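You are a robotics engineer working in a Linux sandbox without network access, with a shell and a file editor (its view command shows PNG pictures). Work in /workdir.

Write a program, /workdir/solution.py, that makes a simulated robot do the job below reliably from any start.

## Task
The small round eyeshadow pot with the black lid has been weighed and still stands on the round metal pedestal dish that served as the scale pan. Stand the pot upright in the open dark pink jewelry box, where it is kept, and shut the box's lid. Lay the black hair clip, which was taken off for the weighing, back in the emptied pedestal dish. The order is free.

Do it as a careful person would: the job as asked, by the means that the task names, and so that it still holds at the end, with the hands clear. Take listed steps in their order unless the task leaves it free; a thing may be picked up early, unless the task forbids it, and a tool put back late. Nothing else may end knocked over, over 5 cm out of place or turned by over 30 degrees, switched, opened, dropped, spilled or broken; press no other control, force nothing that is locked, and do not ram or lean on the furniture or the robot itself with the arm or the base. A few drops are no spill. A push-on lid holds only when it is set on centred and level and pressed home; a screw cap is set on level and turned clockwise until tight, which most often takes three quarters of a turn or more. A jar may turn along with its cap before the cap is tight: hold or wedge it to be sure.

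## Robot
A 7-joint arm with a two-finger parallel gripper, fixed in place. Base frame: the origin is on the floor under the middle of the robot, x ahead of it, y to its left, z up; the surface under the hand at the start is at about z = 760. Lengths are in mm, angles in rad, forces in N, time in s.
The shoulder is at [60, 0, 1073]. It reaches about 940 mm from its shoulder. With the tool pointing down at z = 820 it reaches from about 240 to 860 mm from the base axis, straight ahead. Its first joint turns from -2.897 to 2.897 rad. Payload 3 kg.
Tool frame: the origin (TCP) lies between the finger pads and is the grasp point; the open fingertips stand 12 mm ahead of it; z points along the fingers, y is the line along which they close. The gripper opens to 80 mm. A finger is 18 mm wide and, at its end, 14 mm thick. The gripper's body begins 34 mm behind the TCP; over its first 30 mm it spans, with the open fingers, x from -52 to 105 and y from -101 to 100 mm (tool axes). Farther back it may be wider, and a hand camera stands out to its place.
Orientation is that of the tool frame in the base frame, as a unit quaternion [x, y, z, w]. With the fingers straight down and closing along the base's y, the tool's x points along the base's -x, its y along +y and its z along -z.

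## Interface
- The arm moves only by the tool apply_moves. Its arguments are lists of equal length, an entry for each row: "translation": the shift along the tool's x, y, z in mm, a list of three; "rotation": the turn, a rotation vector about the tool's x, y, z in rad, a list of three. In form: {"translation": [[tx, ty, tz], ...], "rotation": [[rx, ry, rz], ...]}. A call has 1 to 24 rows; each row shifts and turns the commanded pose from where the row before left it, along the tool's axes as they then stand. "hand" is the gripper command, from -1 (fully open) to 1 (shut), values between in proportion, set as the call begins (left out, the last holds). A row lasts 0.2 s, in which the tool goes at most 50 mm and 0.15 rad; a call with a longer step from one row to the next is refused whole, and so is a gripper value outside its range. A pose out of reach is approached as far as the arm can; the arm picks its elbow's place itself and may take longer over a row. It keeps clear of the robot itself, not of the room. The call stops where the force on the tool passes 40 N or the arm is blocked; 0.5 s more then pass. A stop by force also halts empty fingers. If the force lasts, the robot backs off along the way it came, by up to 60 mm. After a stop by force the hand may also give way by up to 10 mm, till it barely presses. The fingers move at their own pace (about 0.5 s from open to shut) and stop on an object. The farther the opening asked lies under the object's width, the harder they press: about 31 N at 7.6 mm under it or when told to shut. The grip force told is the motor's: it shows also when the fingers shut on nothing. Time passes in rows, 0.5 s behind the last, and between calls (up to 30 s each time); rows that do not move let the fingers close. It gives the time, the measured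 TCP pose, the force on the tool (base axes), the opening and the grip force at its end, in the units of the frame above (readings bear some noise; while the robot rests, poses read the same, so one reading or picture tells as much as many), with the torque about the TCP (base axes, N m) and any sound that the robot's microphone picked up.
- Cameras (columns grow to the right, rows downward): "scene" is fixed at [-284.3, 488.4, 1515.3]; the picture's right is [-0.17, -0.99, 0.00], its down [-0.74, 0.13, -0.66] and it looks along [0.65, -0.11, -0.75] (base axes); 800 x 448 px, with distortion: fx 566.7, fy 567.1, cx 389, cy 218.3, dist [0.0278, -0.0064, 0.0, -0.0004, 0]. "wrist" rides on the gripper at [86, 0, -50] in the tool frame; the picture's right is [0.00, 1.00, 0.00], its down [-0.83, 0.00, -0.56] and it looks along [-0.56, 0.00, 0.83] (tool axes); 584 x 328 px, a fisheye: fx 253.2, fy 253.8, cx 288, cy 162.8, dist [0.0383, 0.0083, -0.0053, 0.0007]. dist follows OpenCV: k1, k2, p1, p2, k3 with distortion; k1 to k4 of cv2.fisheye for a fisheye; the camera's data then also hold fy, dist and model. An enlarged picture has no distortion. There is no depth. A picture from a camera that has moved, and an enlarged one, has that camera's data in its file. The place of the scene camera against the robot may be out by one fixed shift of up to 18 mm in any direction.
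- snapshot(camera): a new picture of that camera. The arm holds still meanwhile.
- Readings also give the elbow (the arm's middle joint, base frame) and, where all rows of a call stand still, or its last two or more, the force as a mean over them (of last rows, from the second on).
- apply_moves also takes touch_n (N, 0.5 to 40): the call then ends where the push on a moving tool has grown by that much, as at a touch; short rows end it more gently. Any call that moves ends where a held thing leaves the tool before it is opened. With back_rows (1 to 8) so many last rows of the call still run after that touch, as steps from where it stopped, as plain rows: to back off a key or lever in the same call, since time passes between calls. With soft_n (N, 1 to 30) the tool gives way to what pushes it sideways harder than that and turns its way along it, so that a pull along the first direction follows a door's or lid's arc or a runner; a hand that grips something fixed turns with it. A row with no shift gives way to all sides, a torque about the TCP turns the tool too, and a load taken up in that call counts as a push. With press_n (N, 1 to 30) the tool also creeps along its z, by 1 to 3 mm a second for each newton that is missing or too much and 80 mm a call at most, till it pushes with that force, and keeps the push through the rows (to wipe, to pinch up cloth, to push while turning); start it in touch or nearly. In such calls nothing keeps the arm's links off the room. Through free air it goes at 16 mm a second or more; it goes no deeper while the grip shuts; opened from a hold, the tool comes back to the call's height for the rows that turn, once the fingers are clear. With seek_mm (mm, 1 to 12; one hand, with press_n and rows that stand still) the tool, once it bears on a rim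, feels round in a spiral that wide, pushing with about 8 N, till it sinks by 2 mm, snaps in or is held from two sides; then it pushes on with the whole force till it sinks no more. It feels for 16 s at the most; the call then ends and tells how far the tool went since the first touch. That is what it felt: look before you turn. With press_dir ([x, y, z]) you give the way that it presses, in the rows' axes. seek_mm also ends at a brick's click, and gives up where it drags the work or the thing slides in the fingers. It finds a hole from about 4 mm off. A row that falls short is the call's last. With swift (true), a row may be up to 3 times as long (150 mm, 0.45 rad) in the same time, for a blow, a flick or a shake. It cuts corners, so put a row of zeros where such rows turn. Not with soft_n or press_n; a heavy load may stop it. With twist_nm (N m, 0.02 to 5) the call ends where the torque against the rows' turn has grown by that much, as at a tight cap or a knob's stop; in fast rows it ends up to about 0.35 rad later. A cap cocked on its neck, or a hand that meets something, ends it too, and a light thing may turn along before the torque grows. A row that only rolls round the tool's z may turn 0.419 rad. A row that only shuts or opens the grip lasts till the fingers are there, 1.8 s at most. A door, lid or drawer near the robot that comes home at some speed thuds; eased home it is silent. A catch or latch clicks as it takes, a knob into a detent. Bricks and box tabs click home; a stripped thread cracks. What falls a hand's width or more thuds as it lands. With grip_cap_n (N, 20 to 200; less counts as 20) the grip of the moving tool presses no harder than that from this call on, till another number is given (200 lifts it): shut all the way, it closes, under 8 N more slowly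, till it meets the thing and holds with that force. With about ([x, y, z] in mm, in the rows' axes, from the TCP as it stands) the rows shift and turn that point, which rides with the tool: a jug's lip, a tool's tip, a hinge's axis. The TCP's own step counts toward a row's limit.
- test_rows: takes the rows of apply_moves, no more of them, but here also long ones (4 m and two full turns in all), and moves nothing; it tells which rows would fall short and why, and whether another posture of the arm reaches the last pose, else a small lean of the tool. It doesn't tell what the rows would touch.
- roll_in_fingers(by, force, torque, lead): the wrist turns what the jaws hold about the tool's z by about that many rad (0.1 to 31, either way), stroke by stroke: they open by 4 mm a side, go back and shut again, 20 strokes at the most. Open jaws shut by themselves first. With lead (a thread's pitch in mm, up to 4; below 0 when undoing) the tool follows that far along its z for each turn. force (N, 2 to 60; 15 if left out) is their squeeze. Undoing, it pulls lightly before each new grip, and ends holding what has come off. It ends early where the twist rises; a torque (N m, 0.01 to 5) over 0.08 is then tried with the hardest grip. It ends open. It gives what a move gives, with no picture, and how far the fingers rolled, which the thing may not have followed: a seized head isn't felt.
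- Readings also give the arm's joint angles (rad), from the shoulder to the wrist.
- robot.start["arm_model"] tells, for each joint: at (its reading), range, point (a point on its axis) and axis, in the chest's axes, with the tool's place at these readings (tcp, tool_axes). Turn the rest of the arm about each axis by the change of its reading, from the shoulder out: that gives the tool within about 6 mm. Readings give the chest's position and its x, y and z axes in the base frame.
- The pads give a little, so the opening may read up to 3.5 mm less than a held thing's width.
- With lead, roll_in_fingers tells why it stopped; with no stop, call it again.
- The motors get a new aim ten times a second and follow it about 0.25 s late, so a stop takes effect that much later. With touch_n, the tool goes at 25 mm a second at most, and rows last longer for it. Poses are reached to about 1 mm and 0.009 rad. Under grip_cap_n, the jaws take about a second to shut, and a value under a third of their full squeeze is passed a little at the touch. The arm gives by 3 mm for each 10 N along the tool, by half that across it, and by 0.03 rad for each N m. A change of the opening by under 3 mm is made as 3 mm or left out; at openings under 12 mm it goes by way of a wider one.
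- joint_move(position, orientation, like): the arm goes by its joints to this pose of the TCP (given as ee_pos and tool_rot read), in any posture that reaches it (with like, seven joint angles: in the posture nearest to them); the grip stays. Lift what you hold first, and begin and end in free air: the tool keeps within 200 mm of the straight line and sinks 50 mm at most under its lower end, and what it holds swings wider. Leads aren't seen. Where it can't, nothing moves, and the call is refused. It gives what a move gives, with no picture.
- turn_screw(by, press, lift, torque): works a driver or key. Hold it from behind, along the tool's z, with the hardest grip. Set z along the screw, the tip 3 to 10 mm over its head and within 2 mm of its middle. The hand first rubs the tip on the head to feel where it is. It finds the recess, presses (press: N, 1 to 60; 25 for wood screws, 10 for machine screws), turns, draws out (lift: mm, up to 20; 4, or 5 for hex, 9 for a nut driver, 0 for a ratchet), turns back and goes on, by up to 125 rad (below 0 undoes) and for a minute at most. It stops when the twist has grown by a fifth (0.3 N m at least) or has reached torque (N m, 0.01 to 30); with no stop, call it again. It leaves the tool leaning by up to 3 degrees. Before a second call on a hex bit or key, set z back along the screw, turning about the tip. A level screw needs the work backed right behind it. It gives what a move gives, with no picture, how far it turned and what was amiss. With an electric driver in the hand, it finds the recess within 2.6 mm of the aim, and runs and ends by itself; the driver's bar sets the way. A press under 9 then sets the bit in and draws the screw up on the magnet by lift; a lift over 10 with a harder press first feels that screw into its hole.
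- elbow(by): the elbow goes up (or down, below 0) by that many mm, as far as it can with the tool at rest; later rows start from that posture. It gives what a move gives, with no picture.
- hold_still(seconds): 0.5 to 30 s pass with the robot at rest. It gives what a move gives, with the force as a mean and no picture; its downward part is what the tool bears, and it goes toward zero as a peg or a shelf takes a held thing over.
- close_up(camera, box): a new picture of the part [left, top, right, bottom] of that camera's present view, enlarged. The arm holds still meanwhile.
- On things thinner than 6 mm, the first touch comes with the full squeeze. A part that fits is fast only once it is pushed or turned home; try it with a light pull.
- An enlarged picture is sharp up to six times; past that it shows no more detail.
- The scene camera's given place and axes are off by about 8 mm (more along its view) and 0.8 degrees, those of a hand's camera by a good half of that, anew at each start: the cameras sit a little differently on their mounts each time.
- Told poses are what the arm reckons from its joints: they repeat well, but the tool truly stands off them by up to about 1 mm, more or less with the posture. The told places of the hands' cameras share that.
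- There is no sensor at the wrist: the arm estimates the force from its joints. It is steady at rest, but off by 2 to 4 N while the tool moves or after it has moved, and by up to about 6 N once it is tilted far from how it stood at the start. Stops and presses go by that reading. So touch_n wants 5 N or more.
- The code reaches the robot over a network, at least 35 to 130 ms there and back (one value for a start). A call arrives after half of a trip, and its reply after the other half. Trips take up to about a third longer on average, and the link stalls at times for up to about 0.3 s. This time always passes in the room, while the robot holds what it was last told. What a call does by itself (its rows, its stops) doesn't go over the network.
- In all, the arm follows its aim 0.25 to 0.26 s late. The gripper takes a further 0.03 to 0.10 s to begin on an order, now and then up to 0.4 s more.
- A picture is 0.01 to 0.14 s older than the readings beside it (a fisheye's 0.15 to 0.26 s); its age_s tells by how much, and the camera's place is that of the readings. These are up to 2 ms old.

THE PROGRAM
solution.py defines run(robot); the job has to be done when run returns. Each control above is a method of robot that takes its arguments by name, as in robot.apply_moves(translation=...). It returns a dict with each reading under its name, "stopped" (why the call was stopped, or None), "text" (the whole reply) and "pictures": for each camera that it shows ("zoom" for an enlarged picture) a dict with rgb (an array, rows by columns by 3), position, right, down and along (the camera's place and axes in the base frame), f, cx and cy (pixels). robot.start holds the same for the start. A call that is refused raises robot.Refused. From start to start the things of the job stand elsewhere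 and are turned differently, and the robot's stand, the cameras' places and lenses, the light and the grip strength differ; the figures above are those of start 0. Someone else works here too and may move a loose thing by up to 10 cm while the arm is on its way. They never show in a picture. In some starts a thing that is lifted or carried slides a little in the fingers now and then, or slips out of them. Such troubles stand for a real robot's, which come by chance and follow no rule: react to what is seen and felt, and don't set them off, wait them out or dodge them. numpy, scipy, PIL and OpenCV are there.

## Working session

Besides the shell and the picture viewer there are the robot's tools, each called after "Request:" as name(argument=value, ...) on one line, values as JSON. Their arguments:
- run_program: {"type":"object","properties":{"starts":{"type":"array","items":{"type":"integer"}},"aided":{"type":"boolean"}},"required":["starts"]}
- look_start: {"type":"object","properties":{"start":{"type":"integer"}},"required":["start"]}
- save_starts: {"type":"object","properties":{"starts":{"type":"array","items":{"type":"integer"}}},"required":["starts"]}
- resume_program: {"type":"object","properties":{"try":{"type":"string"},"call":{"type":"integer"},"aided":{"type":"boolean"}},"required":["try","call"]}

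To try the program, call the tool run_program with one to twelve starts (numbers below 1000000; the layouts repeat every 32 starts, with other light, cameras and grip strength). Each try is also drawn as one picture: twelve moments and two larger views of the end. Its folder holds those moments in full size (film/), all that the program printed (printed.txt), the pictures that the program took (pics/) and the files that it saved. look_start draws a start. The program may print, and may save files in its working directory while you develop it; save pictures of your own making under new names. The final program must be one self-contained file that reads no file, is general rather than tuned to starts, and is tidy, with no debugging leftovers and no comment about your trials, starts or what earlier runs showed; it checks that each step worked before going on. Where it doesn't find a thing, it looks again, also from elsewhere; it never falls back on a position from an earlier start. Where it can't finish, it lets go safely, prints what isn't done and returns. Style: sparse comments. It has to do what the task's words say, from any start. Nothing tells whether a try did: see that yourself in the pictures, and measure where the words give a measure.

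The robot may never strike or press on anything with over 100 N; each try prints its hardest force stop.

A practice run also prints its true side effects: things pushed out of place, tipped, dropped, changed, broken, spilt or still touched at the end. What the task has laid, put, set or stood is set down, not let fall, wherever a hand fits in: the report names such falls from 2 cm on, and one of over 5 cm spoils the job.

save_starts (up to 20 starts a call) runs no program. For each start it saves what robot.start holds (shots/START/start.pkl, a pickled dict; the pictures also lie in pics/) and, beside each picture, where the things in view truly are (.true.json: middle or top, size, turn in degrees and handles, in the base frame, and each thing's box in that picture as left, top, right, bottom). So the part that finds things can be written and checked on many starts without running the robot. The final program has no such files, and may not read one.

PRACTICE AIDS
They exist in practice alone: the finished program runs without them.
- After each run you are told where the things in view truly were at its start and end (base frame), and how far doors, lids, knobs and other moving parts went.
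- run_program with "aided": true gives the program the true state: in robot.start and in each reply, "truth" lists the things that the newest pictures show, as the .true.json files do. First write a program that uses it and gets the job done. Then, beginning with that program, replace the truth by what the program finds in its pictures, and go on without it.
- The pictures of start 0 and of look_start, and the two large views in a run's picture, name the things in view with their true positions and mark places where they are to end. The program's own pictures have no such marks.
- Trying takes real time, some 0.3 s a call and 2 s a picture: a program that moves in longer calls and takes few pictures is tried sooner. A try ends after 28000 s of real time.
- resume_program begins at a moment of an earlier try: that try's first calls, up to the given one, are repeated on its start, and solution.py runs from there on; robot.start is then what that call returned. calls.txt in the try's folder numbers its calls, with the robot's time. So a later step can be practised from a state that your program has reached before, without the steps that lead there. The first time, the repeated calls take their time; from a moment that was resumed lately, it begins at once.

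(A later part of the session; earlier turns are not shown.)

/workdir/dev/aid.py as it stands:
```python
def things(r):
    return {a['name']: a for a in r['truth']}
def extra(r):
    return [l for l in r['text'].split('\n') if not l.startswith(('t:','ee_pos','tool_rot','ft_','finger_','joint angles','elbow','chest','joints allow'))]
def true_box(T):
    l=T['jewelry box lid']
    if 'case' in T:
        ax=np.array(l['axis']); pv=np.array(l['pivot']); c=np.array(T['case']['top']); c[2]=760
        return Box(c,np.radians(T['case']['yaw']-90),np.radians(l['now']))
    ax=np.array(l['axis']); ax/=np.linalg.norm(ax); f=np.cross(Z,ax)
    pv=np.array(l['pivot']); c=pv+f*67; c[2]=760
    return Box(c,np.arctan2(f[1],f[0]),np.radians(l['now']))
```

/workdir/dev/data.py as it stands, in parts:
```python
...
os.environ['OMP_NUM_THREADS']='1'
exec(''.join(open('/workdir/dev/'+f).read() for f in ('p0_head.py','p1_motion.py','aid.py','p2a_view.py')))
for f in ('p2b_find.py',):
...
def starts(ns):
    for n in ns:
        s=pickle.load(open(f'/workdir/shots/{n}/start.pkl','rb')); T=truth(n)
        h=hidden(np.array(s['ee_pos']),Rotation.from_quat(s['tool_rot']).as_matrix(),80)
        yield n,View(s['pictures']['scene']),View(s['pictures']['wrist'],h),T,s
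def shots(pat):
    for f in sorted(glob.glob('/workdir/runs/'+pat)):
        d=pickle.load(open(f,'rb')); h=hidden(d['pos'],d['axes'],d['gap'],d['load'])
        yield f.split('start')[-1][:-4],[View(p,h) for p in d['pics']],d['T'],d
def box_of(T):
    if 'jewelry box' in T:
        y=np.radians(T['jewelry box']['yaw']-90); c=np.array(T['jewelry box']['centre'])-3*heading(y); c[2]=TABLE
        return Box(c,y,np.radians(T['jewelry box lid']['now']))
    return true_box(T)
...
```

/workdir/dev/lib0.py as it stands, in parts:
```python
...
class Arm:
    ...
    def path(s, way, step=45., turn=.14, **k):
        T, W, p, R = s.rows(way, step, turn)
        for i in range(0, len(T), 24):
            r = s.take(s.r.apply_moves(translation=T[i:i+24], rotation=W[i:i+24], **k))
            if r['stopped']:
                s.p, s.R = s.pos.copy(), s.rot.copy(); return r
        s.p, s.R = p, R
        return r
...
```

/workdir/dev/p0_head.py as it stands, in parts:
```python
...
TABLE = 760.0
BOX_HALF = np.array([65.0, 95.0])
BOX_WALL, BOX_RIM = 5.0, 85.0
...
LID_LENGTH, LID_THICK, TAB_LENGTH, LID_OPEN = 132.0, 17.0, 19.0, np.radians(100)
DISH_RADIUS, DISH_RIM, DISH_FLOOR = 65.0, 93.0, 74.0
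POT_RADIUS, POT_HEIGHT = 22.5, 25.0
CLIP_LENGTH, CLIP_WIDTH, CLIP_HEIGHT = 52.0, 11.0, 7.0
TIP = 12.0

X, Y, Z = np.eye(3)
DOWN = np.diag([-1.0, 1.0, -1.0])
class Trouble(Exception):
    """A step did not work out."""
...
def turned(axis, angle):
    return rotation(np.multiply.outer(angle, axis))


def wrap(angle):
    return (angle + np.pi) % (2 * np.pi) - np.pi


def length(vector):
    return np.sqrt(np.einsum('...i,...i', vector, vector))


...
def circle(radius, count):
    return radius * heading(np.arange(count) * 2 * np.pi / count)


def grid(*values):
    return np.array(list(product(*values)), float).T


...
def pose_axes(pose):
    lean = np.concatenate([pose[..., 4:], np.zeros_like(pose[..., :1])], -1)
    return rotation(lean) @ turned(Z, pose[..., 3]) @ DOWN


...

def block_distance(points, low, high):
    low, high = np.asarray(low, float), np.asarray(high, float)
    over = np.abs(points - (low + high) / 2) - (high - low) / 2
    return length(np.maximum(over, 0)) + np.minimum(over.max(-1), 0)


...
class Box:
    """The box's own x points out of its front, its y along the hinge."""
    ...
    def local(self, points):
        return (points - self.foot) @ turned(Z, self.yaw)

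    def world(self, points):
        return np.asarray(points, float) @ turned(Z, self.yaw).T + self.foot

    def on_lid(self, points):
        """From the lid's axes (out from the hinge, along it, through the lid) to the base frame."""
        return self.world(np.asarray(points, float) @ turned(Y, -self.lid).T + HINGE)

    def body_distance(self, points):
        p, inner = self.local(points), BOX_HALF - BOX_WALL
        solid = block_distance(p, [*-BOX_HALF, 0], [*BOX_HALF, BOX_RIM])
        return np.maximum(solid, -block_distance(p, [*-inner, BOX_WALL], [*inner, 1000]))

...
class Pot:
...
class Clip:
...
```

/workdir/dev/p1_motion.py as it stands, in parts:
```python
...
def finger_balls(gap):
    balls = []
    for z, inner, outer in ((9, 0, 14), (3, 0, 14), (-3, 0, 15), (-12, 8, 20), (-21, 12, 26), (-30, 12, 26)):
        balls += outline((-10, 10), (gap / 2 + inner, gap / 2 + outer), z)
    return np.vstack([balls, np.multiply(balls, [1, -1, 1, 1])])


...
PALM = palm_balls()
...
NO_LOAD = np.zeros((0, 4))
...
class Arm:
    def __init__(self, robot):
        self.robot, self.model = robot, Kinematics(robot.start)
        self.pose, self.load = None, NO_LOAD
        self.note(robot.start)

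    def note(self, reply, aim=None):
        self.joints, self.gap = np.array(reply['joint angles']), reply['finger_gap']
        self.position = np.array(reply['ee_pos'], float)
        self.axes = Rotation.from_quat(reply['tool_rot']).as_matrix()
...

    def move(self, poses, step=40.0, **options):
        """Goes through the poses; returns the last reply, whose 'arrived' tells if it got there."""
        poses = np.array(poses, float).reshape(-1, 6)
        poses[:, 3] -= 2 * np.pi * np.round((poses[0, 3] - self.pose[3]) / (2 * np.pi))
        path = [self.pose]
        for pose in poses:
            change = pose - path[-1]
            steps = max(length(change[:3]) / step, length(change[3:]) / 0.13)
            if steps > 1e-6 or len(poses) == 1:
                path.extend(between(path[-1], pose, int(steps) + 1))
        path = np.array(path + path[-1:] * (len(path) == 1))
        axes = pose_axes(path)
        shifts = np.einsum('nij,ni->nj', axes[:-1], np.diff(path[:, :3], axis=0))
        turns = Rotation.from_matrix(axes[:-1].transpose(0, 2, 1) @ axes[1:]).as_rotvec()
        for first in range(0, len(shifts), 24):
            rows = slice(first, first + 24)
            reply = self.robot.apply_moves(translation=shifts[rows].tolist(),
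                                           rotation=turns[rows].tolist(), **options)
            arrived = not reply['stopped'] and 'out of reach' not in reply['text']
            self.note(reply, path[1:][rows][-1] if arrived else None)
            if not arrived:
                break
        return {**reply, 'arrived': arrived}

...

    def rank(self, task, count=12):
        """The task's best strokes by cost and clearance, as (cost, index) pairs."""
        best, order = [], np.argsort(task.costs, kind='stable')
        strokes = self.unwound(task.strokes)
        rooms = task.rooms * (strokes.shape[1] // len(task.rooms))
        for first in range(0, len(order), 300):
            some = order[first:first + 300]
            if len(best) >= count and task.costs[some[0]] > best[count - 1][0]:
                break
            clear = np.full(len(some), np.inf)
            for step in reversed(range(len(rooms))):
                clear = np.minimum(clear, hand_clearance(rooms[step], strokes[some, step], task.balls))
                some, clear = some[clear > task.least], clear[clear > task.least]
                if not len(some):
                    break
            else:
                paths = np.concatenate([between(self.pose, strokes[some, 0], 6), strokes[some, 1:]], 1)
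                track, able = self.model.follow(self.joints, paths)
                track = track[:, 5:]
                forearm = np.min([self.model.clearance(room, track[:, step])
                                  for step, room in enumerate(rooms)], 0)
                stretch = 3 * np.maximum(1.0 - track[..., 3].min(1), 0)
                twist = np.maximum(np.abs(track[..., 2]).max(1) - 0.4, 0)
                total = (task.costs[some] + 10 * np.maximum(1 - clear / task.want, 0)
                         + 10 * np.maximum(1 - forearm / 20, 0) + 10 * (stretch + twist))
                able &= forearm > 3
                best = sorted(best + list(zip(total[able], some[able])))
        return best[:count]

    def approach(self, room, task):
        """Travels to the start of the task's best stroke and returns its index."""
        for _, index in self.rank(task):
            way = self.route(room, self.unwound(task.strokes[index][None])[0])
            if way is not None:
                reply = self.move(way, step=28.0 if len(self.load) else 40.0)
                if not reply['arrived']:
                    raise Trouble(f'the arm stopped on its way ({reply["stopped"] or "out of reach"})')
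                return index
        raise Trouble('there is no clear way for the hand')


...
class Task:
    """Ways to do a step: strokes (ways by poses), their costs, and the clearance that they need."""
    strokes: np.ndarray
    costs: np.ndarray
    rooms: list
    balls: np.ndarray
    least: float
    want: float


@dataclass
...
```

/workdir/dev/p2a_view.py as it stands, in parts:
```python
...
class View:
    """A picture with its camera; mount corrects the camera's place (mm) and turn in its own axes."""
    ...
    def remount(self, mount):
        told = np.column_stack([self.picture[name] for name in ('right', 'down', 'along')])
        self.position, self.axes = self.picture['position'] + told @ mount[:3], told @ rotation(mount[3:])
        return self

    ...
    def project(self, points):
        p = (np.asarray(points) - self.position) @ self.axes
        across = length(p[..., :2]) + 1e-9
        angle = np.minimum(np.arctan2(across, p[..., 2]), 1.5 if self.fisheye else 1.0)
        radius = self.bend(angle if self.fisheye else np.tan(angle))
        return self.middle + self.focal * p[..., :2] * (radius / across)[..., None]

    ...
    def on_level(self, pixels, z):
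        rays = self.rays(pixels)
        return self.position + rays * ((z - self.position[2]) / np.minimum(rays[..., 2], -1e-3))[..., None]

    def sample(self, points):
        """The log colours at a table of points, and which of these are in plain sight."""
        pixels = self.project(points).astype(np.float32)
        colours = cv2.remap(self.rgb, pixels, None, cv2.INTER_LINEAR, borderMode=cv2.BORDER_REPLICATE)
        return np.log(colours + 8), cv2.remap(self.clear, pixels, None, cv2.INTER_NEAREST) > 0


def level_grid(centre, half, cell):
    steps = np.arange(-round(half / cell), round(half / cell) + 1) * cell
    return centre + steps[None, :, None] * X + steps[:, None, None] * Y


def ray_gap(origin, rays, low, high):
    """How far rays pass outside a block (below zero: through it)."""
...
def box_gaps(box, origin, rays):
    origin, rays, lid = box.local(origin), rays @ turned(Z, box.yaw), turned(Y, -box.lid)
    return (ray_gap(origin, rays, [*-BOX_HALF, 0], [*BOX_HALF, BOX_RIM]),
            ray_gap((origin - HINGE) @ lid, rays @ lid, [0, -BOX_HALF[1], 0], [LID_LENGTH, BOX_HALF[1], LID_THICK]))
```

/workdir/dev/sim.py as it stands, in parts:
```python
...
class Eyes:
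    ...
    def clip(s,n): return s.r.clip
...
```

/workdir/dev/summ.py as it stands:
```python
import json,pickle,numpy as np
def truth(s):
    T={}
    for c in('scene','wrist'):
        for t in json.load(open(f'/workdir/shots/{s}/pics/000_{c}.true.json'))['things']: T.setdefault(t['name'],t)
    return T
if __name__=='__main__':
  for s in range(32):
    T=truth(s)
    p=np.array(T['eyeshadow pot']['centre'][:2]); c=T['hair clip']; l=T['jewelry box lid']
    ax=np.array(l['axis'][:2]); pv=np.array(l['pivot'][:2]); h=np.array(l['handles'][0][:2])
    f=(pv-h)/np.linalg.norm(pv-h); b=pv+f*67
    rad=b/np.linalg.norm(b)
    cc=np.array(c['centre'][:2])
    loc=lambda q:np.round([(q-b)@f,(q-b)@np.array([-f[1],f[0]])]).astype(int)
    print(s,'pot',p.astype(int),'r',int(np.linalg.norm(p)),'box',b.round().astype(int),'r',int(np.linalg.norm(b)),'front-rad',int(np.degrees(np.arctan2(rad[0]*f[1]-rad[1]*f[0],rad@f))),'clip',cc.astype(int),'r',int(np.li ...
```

```bash
cd /workdir/dev && cp p3_task.py old_p3_task.py && python3 - <<'E'
s=open('p1_motion.py').read()
s=s.replace('''        self.pose, self.load = None, NO_LOAD
        self.note(robot.start)
''','''        self.pose, self.load = None, NO_LOAD
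        self.note(robot.start)
        picture = robot.start['pictures']['wrist']
        self.lens = (picture['position'] - self.position) @ self.axes
        self.lens_axes = self.axes.T @ camera_axes(picture)
''')
s=s.replace("        path = np.array(path + path[-1:] * (len(path) == 1))\n","        path = np.array(path + path[-1:])\n")
s=s.replace("            if steps > 1e-6 or len(poses) == 1:\n","            if steps > 1e-6:\n")
s=s.replace('''    def rank(self, task, count=12):''','''    def unseen(self, room, poses, points):
        """The share of the points that the hand's camera would not see from each pose."""
        axes = pose_axes(poses)
        eye = (poses[:, :3] + axes @ self.lens)[:, None]
        x, y, z = np.moveaxis((points - eye) @ axes @ self.lens_axes, -1, 0)
        framed = (np.abs(np.arctan2(y, z) + 0.18) < 0.4) & (np.abs(np.arctan2(x, np.hypot(y, z))) < 0.75)
        open_air = [room(eye + part * (points - eye)) > 0 for part in np.linspace(0.05, 0.9, 24)]
        return 1 - (framed & np.all(open_air, 0)).mean(1)

    def rank(self, task, count=12):''')
s=s.replace('''                         + 10 * np.maximum(1 - forearm / 20, 0) + 10 * (stretch + twist))
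''','''                         + 10 * np.maximum(1 - forearm / 20, 0) + 10 * (stretch + twist))
                if task.watch is not None:
                    total += 25 * self.unseen(rooms[0], strokes[some, 0], task.watch)
''')
s=s.replace('''    least: float
    want: float
''','''    least: float
    want: float
    watch: np.ndarray = None
''')
s=s.replace("reply = self.move(way, step=28.0 if len(self.load) else 40.0)","reply = self.move(way)").replace("def move(self, poses, step=40.0, **options):","def move(self, poses, step=26.0, **options):")
open('p1_motion.py','w').write(s)

s=open('p0_head.py').read()
s=s.replace('''def block_distance(''','''def camera_axes(picture):
    return np.column_stack([picture[name] for name in ('right', 'down', 'along')])


def on_table(point):
    return np.array([point[0], point[1], TABLE])


def block_distance(''')
s=s.replace('''    def body_distance(self, points):''','''    def corners(self):
        rim = grid((-BOX_HALF[0], BOX_HALF[0]), (-BOX_HALF[1], BOX_HALF[1]), [BOX_RIM + 2]).T
        return np.vstack([self.world(rim), self.on_lid(grid([LID_LENGTH + 2], (-90, 90), (0, LID_THICK)).T)])

    def covers(self, point):
        return (np.abs(self.local(point)[:2]) < BOX_HALF).all()

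    def body_distance(self, points):''')
open('p0_head.py','w').write(s)

s=open('p2a_view.py').read()
s=s.replace("told = np.column_stack([self.picture[name] for name in ('right', 'down', 'along')])","told = camera_axes(self.picture)")
open('p2a_view.py','w').write(s)
E
cat > p2b_find.py <<'E'
# ---------------------------------------------------------------- finding the box

class PinkPatch:
    """The box's part of a picture, as rays through its outline and through the area round it."""

    def __init__(self, view, mask):
        self.view, self.middle = view, np.argwhere(mask)[:, ::-1].mean(0)
        contours = cv2.findContours(mask.astype(np.uint8), cv2.RETR_EXTERNAL, cv2.CHAIN_APPROX_NONE)[0]
        rim = np.vstack([contour[:, 0] for contour in contours])
        rim = rim[cv2.erode(view.clear, np.ones((7, 7)), borderValue=0)[rim[:, 1], rim[:, 0]] > 0]
        self.rim = view.rays(rim[::1 + len(rim) // 300])
        around = (ndimage.distance_transform_edt(~mask) < 0.5 * np.sqrt(mask.sum())) & (view.clear > 0)
        rows, columns = np.random.default_rng(0).permutation(np.argwhere(around))[:4000].T
        self.area, self.pink = view.rays(np.column_stack([columns, rows])), mask[rows, columns]
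        self.bluish = np.log(view.rgb[rows, columns] + 8) @ [-1, 0, 1]

    def fit(self, box, scales, stiffness):
        origin, first = self.view.position, np.array([*box.foot[:2], 100 * box.yaw, 100 * box.lid])
        blur = 0.5 * length(box.foot + BOX_RIM * Z - origin) / self.view.focal[0]

        def make(x):
            return Box(on_table(x), x[2] / 100, np.clip(x[3] / 100, 0, LID_OPEN))

        def misses(x, scale):
            gaps = (np.minimum(*box_gaps(make(x), origin, self.rim)) + blur) / scale
            return np.r_[gaps / np.sqrt(1 + gaps ** 2), stiffness * (x - first), x[3] - 100 * make(x).lid]

        x = first
        for scale in scales:
            x = optimize.least_squares(misses, x, args=(scale,), x_scale=10.0, ftol=1e-3, max_nfev=25).x
        return make(x)

    def match(self, box):
        """How well the box covers the pink (up to 1), with its lid on the bluer part."""
        body, lid = box_gaps(box, self.view.position, self.area)
        inside = np.minimum(body, lid) < 0
        wrong = (self.pink & ~inside).sum() + 0.5 * (inside & ~self.pink).sum()
        lid_only, body_only = self.pink & (lid < 0) & (body > 0), self.pink & (body < 0) & (lid > 0)
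        swapped = (min(lid_only.sum(), body_only.sum()) > 20
                   and self.bluish[lid_only].mean() < self.bluish[body_only].mean())
        return 1 - wrong / max(self.pink.sum(), 1) - 0.1 * swapped

    def centred(self, yaw, lid):
        box = Box(on_table(self.view.on_level(self.middle, TABLE + BOX_RIM)), yaw, lid)
        drop = TABLE + BOX_RIM - self.view.position[2]
        for _ in range(3):
            inside = np.minimum(*box_gaps(box, self.view.position, self.area)) < 0
            if inside.any():
                seen, told = (self.area[part].mean(0) for part in (self.pink, inside))
                box.foot = on_table(box.foot + drop * (seen / min(seen[2], -0.1) - told / min(told[2], -0.1)))
        return box

    def search(self, yaws, lids):
        tries = sorted((self.centred(yaw, lid) for yaw, lid in product(yaws, lids)), key=self.match)
        return max((self.fit(box, (15, 4, 2), 0.004) for box in tries[-6:]), key=self.match)


def pink_patch(view, near=None):
    """Near a known place even faintly pink faces count; elsewhere they would take in the walls."""
    pinkness = np.log(cv2.GaussianBlur(view.rgb, (0, 0), 0.8) + 8) @ [1, -1.9, 0.9]
    mask = (pinkness > (0.62 if near is None else 0.33)) & (view.clear > 0)
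    if near is not None:
        rays = view.rays(np.argwhere(mask)[:, ::-1])
        mask[mask.copy()] = length(np.cross(rays, near + BOX_RIM * Z - view.position)) < 270
    mask = cv2.morphologyEx(mask.astype(np.uint8), cv2.MORPH_OPEN, np.ones((3, 3)))
    labels, count = ndimage.label(cv2.dilate(mask, np.ones((11, 11))))
    sizes = ndimage.sum(mask * np.clip(pinkness - 0.5, 0, 0.5), labels, range(count + 1))
    if sizes.max() < 300:
        return None
    patch = PinkPatch(view, ndimage.binary_fill_holes((labels == sizes.argmax()) & (mask > 0)))
    return patch if len(patch.rim) > 40 else None


# ---------------------------------------------------------------- finding round things

def trace_ring(view, centre, size, reaches):
    """Fits a level circle to the dark-to-light steps near it; returns its centre and its points."""
    spokes, radius = circle(1.0, 72), size
    sigma = max(0.4, 0.7 * length(centre - view.position) / view.focal[0]) / 0.2
    for reach in reaches:
        radii = radius + np.arange(-reach - 2, reach + 2.01, 0.2)
        points = centre + spokes[:, None] * radii[:, None]
        colours, clear = view.sample(points)
        light = np.exp(colours[..., :2]).mean(-1)
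        steps = ndimage.gaussian_filter1d(light / light.mean(1, keepdims=True), sigma, order=1, mode='nearest')
        steps *= 2.5 * sigma * (np.abs(radii - radius) <= reach)
        edge = points[range(72), steps.argmax(1)][clear.all(1) & (steps.max(1) > 0.2)]
        if len(edge) < 12:
            return centre, edge
        fit = optimize.least_squares(lambda x: np.r_[length(edge[:, :2] - x[:2]) - x[2], [x[2] - size] * 3],
                                     [*centre[:2], radius], loss='soft_l1', f_scale=reach / 8)
        centre, radius = np.array([*fit.x[:2], centre[2]]), fit.x[2]
    return centre, edge[np.abs(fit.fun[:-3]) < 0.4 * reaches[-1]]


def ring_mean(value, radius, cell, count=48):
    """The mean, over a circle round each cell, of the map that value gives for each outward direction."""
    total = 0
    for outward in circle(1.0, count)[:, :2]:
        shift = np.column_stack([np.eye(2), -radius / cell * outward])
        votes = value(outward).astype(np.float32)
        total = total + cv2.warpAffine(votes, shift, votes.shape[::-1])
    return total / count


def slopes(colours, clear):
    clear = ndimage.binary_erosion(clear, iterations=2)[..., None]
    return [2.5 * clear * ndimage.gaussian_filter(colours, (1, 1, 0), order=order) for order in ((0, 1, 0), (1, 0, 0))]


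def dish_votes(view, points, cell):
    """For each point of a level grid, how much of a dark dish's rim is seen round it."""
    colours, clear = view.sample(points)
    dx, dy = (slope[..., :2].mean(-1) for slope in slopes(colours, clear))
    size = np.hypot(dx, dy) + 1e-6
    votes = ring_mean(lambda out: np.minimum(size / 0.35, 1)
                      * np.clip(((dx * out[0] + dy * out[1]) / size - 0.85) / 0.1, 0, 1), DISH_RADIUS, cell)
    inner, outer = (ring_mean(lambda _: colours[..., 1], radius, cell, 16) for radius in (30, DISH_RADIUS + 15))
    return votes * np.clip((outer - inner + 0.2) / 0.6, 0, 1) * clear


def dish_places(views):
    """The likeliest places of the dish; the views may disagree by a few centimetres."""
    points = level_grid((TABLE + DISH_RIM) * Z, FAR + 100, 4.0)
    maps = [dish_votes(view, points, 4.0) * in_reach(points) for view in views]
    wide = [ndimage.maximum_filter(votes, 21) for votes in maps]
    total = np.max([votes * (1.1 + sum(wide) - own) for votes, own in zip(maps, wide)], 0)
    for _ in range(2):
        if total.max() > 0.55:
            place = points.reshape(-1, 3)[total.argmax()]
            total[length(points - place) < 90] = 0
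            yield on_table(place)


def dish_rim(view, near, half):
    """The dish's foot and the points seen of its rim, or None."""
    points = level_grid(near + DISH_RIM * Z, half + DISH_RADIUS + 20, 2.0)
    votes = dish_votes(view, points, 2.0)
    centre, edge = trace_ring(view, points.reshape(-1, 3)[votes.argmax()], DISH_RADIUS, (5, 2.5))
    return (on_table(centre), edge) if votes.max() > 0.45 and len(edge) > 30 else None


def calibrate(rims, foot):
    """The hand camera's mount and the dish's foot, from the rim's pixels in several views."""
    def misses(x):
        rings = [length(view.remount(x[:6]).on_level(pixels, TABLE + DISH_RIM)[:, :2] - x[6:8]) - x[8]
                 for view, pixels in rims]
        return np.concatenate([x[:3] / 3, x[3:6] / 0.005, (x[8:] - DISH_RADIUS) / 0.4, 0.6 * np.concatenate(rings)])

    fit = optimize.least_squares(misses, [*np.zeros(6), *foot[:2], DISH_RADIUS],
                                 x_scale=[1, 1, 1, 0.004, 0.004, 0.004, 1, 1, 1])
    if np.std(fit.fun[7:]) > 0.6:
        raise Trouble('the views of the dish do not agree')
    return fit.x[:6], on_table(fit.x[6:])


def standing_pot(view, floor, half):
    """The pot, if its round top is seen within half of this point of the surface under it."""
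    points = level_grid(floor + POT_HEIGHT * Z, half + POT_RADIUS + 4, 0.8)
    dx, dy = slopes(*view.sample(points))
    size = np.hypot(length(dx), length(dy)) + 1e-6
    votes = ring_mean(lambda out: np.clip(size / 0.06 - 0.3, 0, 1) * np.clip(
        (length(dx * out[0] + dy * out[1]) / size - 0.8) / 0.15, -0.4, 1), POT_RADIUS - 0.5, 0.8)
    if votes.max() < 0.68:
        return None
    return Pot(points.reshape(-1, 3)[votes.argmax()] - POT_HEIGHT / 2 * Z, Z)


# ---------------------------------------------------------------- finding dark things

@dataclass
class Blob:
    centre: np.ndarray
    yaw: float
    long: float
    wide: float
    fill: float
    contrast: float


def dark_blobs(view, centre, half, cell, span):
    """Patches on a level plane that are darker than all round them and narrower than span."""
    def disc(width):
        return cv2.getStructuringElement(cv2.MORPH_ELLIPSE, (int(width / cell) | 1,) * 2)

    points = level_grid(centre, half, cell)
    colours, clear = view.sample(points)
    darkness = cv2.morphologyEx(cv2.GaussianBlur(colours[..., :2].mean(-1), (0, 0), 0.6), cv2.MORPH_BLACKHAT, disc(span))
    clear = ndimage.binary_erosion(clear, iterations=2)
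    for level in (0.3, 0.45, 0.6, 0.8, 1.0, 1.3):
        mask = cv2.morphologyEx((darkness > level).astype(np.uint8), cv2.MORPH_CLOSE, disc(5))
        mask = cv2.morphologyEx(ndimage.binary_fill_holes(mask).astype(np.uint8), cv2.MORPH_OPEN, disc(4))
        for contour in cv2.findContours(mask, cv2.RETR_EXTERNAL, cv2.CHAIN_APPROX_NONE)[0]:
            columns, rows = contour[:, 0].T
            (u, v), sides, angle = cv2.minAreaRect(contour)
            wide, long = cell * (np.sort(sides) + 0.5)
            if 30 < long < 90 and clear[rows, columns].all():
                inside = cv2.drawContours(np.zeros_like(mask), [contour], 0, 1, -1) > 0
                yield Blob(points[0, 0] + cell * (u * X + v * Y), np.radians(angle + 90 * (sides[0] < sides[1])),
                           long, wide, cv2.contourArea(contour) / max(np.prod(sides), 1), np.median(darkness[inside]))


def clip_sightings(view, floor, half, cell):
    """Clip-shaped dark patches on the surface through this point, as (misfit, clip) pairs."""
    for blob in dark_blobs(view, floor + CLIP_HEIGHT / 2 * Z, half, cell, 30):
        ray = blob.centre - view.position
        slant = np.abs(ray @ turned(Z, blob.yaw) / ray[2]) * CLIP_HEIGHT * 0.7
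        blur = cell + ray @ ray / abs(ray[2]) / view.focal[0]
        misfit = (abs(blob.long - CLIP_LENGTH - slant[0]) / (4 + blur)
                  + abs(blob.wide - CLIP_WIDTH - slant[1]) / (3 + blur)
                  + max(0.8 - blob.fill, 0) / 0.15 + max(0.9 - blob.contrast, 0) / 0.4)
        if misfit < 2.0 and in_reach(blob.centre):
            yield misfit, Clip(blob.centre, blob.yaw)


def likeliest(sightings):
    """The things sighted, best first and each place once."""
    things = []
    for _, thing in sorted(sightings, key=lambda pair: pair[0]):
        if all(length(thing.centre - other.centre) > 45 for other in things):
            things.append(thing)
    return things


class Eyes:
    def __init__(self, robot, arm):
        self.robot, self.arm, self.mount = robot, arm, np.zeros(6)
        self.lens = View(robot.start['pictures']['wrist'])

    def hand_view(self, picture):
        balls = np.vstack([PALM[PALM[:, 0] < 40], finger_balls(self.arm.gap), self.arm.load])
        balls[:, :3] = self.arm.position + balls[:, :3] @ self.arm.axes.T
        return View(picture, balls, self.mount)

    def scene(self):
        return View(self.robot.snapshot(camera='scene')['pictures']['scene'])

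    def wide(self):
        return self.hand_view(self.robot.snapshot(camera='wrist')['pictures']['wrist'])

    def close(self, centre, radius):
        """An enlarged picture of this level circle."""
        arm = self.arm
        own = ((centre + circle(radius, 12) - arm.position) @ arm.axes - arm.lens) @ arm.lens_axes
        pixels = self.lens.project(self.lens.position + own @ self.lens.axes.T)
        low, high = np.maximum(pixels.min(0), 0), np.minimum(pixels.max(0), self.lens.size)
        if (high - low).min() < 24:
            return self.wide()
        reply = self.robot.close_up(camera='wrist', box=[int(edge) for edge in (*low, *high)])
        return self.hand_view(reply['pictures']['zoom'])


E
python3 - <<'E'
s=open('/workdir/dev/p0_head.py').read()
s=s.replace("TIP = 12.0\n","TIP = 12.0\nNEAR, FAR = 320.0, 880.0\n")
s=s.replace('''def block_distance(''','''def in_reach(points):
    return (length(points[..., :2]) > NEAR) & (length(points[..., :2]) < FAR)


def block_distance(''')
open('/workdir/dev/p0_head.py','w').write(s)
E
cat > t_box4.py <<'E'
from data import *
np.set_printoptions(suppress=True,linewidth=160); M=pickle.load(open('mounts.pkl','rb'))
def err(b,t): return np.r_[length(b.foot-t.foot),np.degrees(wrap(b.yaw-t.yaw)),np.degrees(b.lid-t.lid)].round(1)
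for r in M:
    o=r[4:]
    for n,vs,T,d in list(shots(r+'/v*_box.pkl'))[:6]:
        t=box_of(T); v=vs[0].remount(M[r]); p=pink_patch(v,t.foot)
        if p is None: o+=' | none'; continue
        if abs(d['pos'][2]-1050)<2: b=p.search(np.radians(np.arange(0,360,15)),[LID_OPEN]); o+=' | S'
        else: b=p.fit(t,(8,2),.05); o+=' | '
        o+=f'{p.match(b):.2f} {err(b,t)}'
    print(o)
ok=0
for n,sc,wr,T,s in starts(range(52)):
    d=np.array(T['eyeshadow pot']['centre'])[:2]; e=[int(length(p[:2]-d)) for p in dish_places([sc,wr])]
    print(e,end=' ')
E
time python3 t_box4.py
```

```text
start9 | S0.99 [1.9 0.3 0. ] | 0.95 [2.2 1.2 0. ] | S0.98 [1.2 0.4 0. ] | 0.98 [1.5 0.2 0. ] | 0.99 [ 3.3  0.5 -2.5] | 0.99 [ 1.8  0.8 -1.9]
start12 | S0.98 [ 2.5 -1.   0. ] | 0.95 [ 5.1 -0.8  0. ] | S0.98 [ 1.4 -0.9  0. ] | 0.96 [1.6 0.6 0. ] | 0.99 [ 2.4  0.  -2.3] | 0.99 [ 2.1 -0.6 -1.7]
start15 | S0.98 [1.7 0.6 0. ] | 0.96 [ 0.7 -0.2  0. ] | S0.98 [1.7 0.5 0. ] | 0.97 [2.  1.3 0. ] | 0.99 [ 2.4  1.7 -2.4] | 0.99 [ 1.   0.3 -1.6]
start18 | S0.99 [3.2 0.2 0. ] | 0.96 [5.3 0.1 0. ] | S0.98 [4.4 0.3 0. ] | 0.97 [1.1 1.5 0. ] | 0.99 [ 1.2  0.5 -2.5] | 0.99 [ 0.8  0.4 -2.5]
start20 | S0.98 [2.5 0.  0. ] | none | 0.95 [ 1.7 -0.3  0. ] | S0.91 [1.7 0.5 0. ] | 0.96 [ 2.6 -1.2  0. ] | 0.99 [ 3.2  0.6 -2.1]
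start27 | S0.95 [2.4 0.3 0. ] | 0.94 [4.6 1.1 0. ] | S0.92 [3.6 0.  0. ] | 0.91 [2.6 0.3 0. ] | S0.91 [3.8 0.1 0. ] | 0.90 [2.7 0.3 0. ]
start29 | S0.93 [3.2 1.2 0. ] | 0.93 [4.6 0.3 0. ] | S0.97 [ 1.9 -0.4  0. ] | 0.95 [ 2.3 -2.3  0. ] | 0.99 [ 4.1 -0.2 -2.5] | 0.98 [ 3.3 -0.6 -2.5]
start3 | S0.96 [2.2 1.2 0. ] | 0.95 [3.3 2.2 0. ] | S0.98 [2.9 1.  0. ] | 0.96 [ 0.9 -0.5  0. ] | 0.98 [ 4.2 -0.1 -2.1] | 0.96 [ 2.4  1.6 -0.7]
start4 | S0.98 [2.3 0.6 0. ] | none | 0.96 [0.9 0.9 0. ] | S0.98 [1.5 0.6 0. ] | 0.97 [ 1.  -0.7  0. ] | 0.99 [ 4.3 -0.4 -2. ]
[10, 197] [15] [9, 379] [8] [11, 204] [23] [40, 366] [13, 217] [14, 412] [4, 440] [5] [4, 452] [11] [7] [3, 261] [7, 384] [12] [4, 215] [8, 252] [22, 352] [7, 490] [9] [8] [19] [11, 341] [8, 351] [14, 406] [5] [14] [8, 567] [13] [18, 396] [8, 270] [5, 268] [4, 360] [16] [5] [4] [15] [3, 225] [7, 399] [17, 415] [7] [4, 464] [12, 258] [16, 368] [13, 381] [3, 332] [0, 410] [7, 381] [8] [4, 439] 
real	0m27.805s
user	0m30.589s
sys	0m2.903s
```

```bash
cd /workdir/dev && cat > t_shape.py <<'E'
from data import *
np.set_printoptions(suppress=True,linewidth=160); M=pickle.load(open('mounts.pkl','rb'))
D=[];B=[]
for k,r in enumerate(M):
    for n,vs,T,d in list(shots(r+'/v*_box.pkl'))[:7]:
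        t=box_of(T); v=vs[0].remount(M[r]); p=pink_patch(v,t.foot)
        if p is not None: D.append((k,t.lid,p))
    B.append(t)
names='hx hy rim hingex hingez l0 l1 lhy t0 t1 blur'.split(); x0=np.array([65,95,85,-67,85,0,132,95,0,17,.5])
def res(x):
    hx,hy,rim,ex,ez,l0,l1,ly,t0,t1,bl=x[:11]; R=[(x[:11]-x0)*.1]
    for k,lid,p in D:
        b=Box(B[k].world([*x[11+3*k:13+3*k],0]),B[k].yaw+np.radians(x[13+3*k]),lid); o=b.local(p.view.position); r=p.rim@turned(Z,b.yaw); L=turned(Y,-lid)
        g=np.minimum(ray_gap(o,r,[-hx,-hy,0],[hx,hy,rim]),ray_gap((o-[ex,0,ez])@L,r@L,[l0,-ly,t0],[l1,ly,t1]))+bl*length(o-[0,0,85])/253
        R.append(g)
    return np.concatenate(R)
f=optimize.least_squares(res,np.r_[x0,np.zeros(27)],loss='cauchy',f_scale=.8)
print(dict(zip(names,f.x[:11].round(1).tolist()))); print(f.x[11:].reshape(-1,3).round(1)); print(np.median(abs(f.fun)),np.median(abs(res(np.r_[x0,f.x[11:]]))))
E
time python3 t_shape.py
```

```text
{'hx': 63.4, 'hy': 93.7, 'rim': 83.1, 'hingex': -67.5, 'hingez': 83.4, 'l0': 1.8, 'l1': 133.1, 'lhy': 95.4, 't0': 1.3, 't1': 14.7, 'blur': 0.3}
[[-0.2 -1.1  0.5]
 [-1.   1.5 -0.4]
 [ 0.6  0.9  0.3]
 [-0.6  0.3  0.2]
 [ 0.8  1.5  0.7]
 [-1.9  1.3  0.6]
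 [ 2.2  1.2 -0.3]
 [-0.   0.2  0.4]
 [ 0.4 -1.4  0.2]]
0.7489704314483763 1.7514713447565438
real	0m10.636s
user	0m10.207s
sys	0m0.363s
```

```bash
cd /workdir/dev && python3 - <<'E'
s=open('t_shape.py').read()
s=s.replace("t1 blur'","t1 blur'").replace("ray_gap(o,r,[-hx,-hy,0],[hx,hy,rim])","ray_gap(o,r,[-hx+ra,-hy+ra,ra],[hx-ra,hy-ra,rim-ra])-ra").replace("[l0,-ly,t0],[l1,ly,t1]))","[l0+rb,-ly+rb,t0+rb],[l1-rb,ly-rb,t1-rb])-rb)").replace("R=[(x[:11]-x0)*.1]","R=[(x[:11]-x0)*.1]; ra,rb=x[-2:]")
s=s.replace("np.zeros(27)]","np.zeros(27),3,3]").replace("print(f.x[11:].reshape(-1,3).round(1))","print(f.x[11:-2].reshape(-1,3).round(1).tolist(),f.x[-2:])")
open('t_shape.py','w').write(s)
E
time python3 t_shape.py
```

```text
{'hx': 64.0, 'hy': 94.4, 'rim': 84.0, 'hingex': -67.6, 'hingez': 83.4, 'l0': 0.9, 'l1': 133.9, 'lhy': 96.3, 't0': 0.1, 't1': 15.8, 'blur': 0.6}
[[-0.3, -1.2, 0.5], [-1.1, 1.5, -0.4], [0.5, 0.9, 0.3], [-0.7, 0.3, 0.2], [0.8, 1.5, 0.7], [-2.0, 1.3, 0.6], [2.2, 1.4, -0.2], [-0.1, 0.1, 0.3], [0.3, -1.3, 0.3]] [2.25101213 3.19714882]
0.7369161047847572 1.1777095128688615
real	0m11.391s
user	0m10.947s
sys	0m0.354s
```

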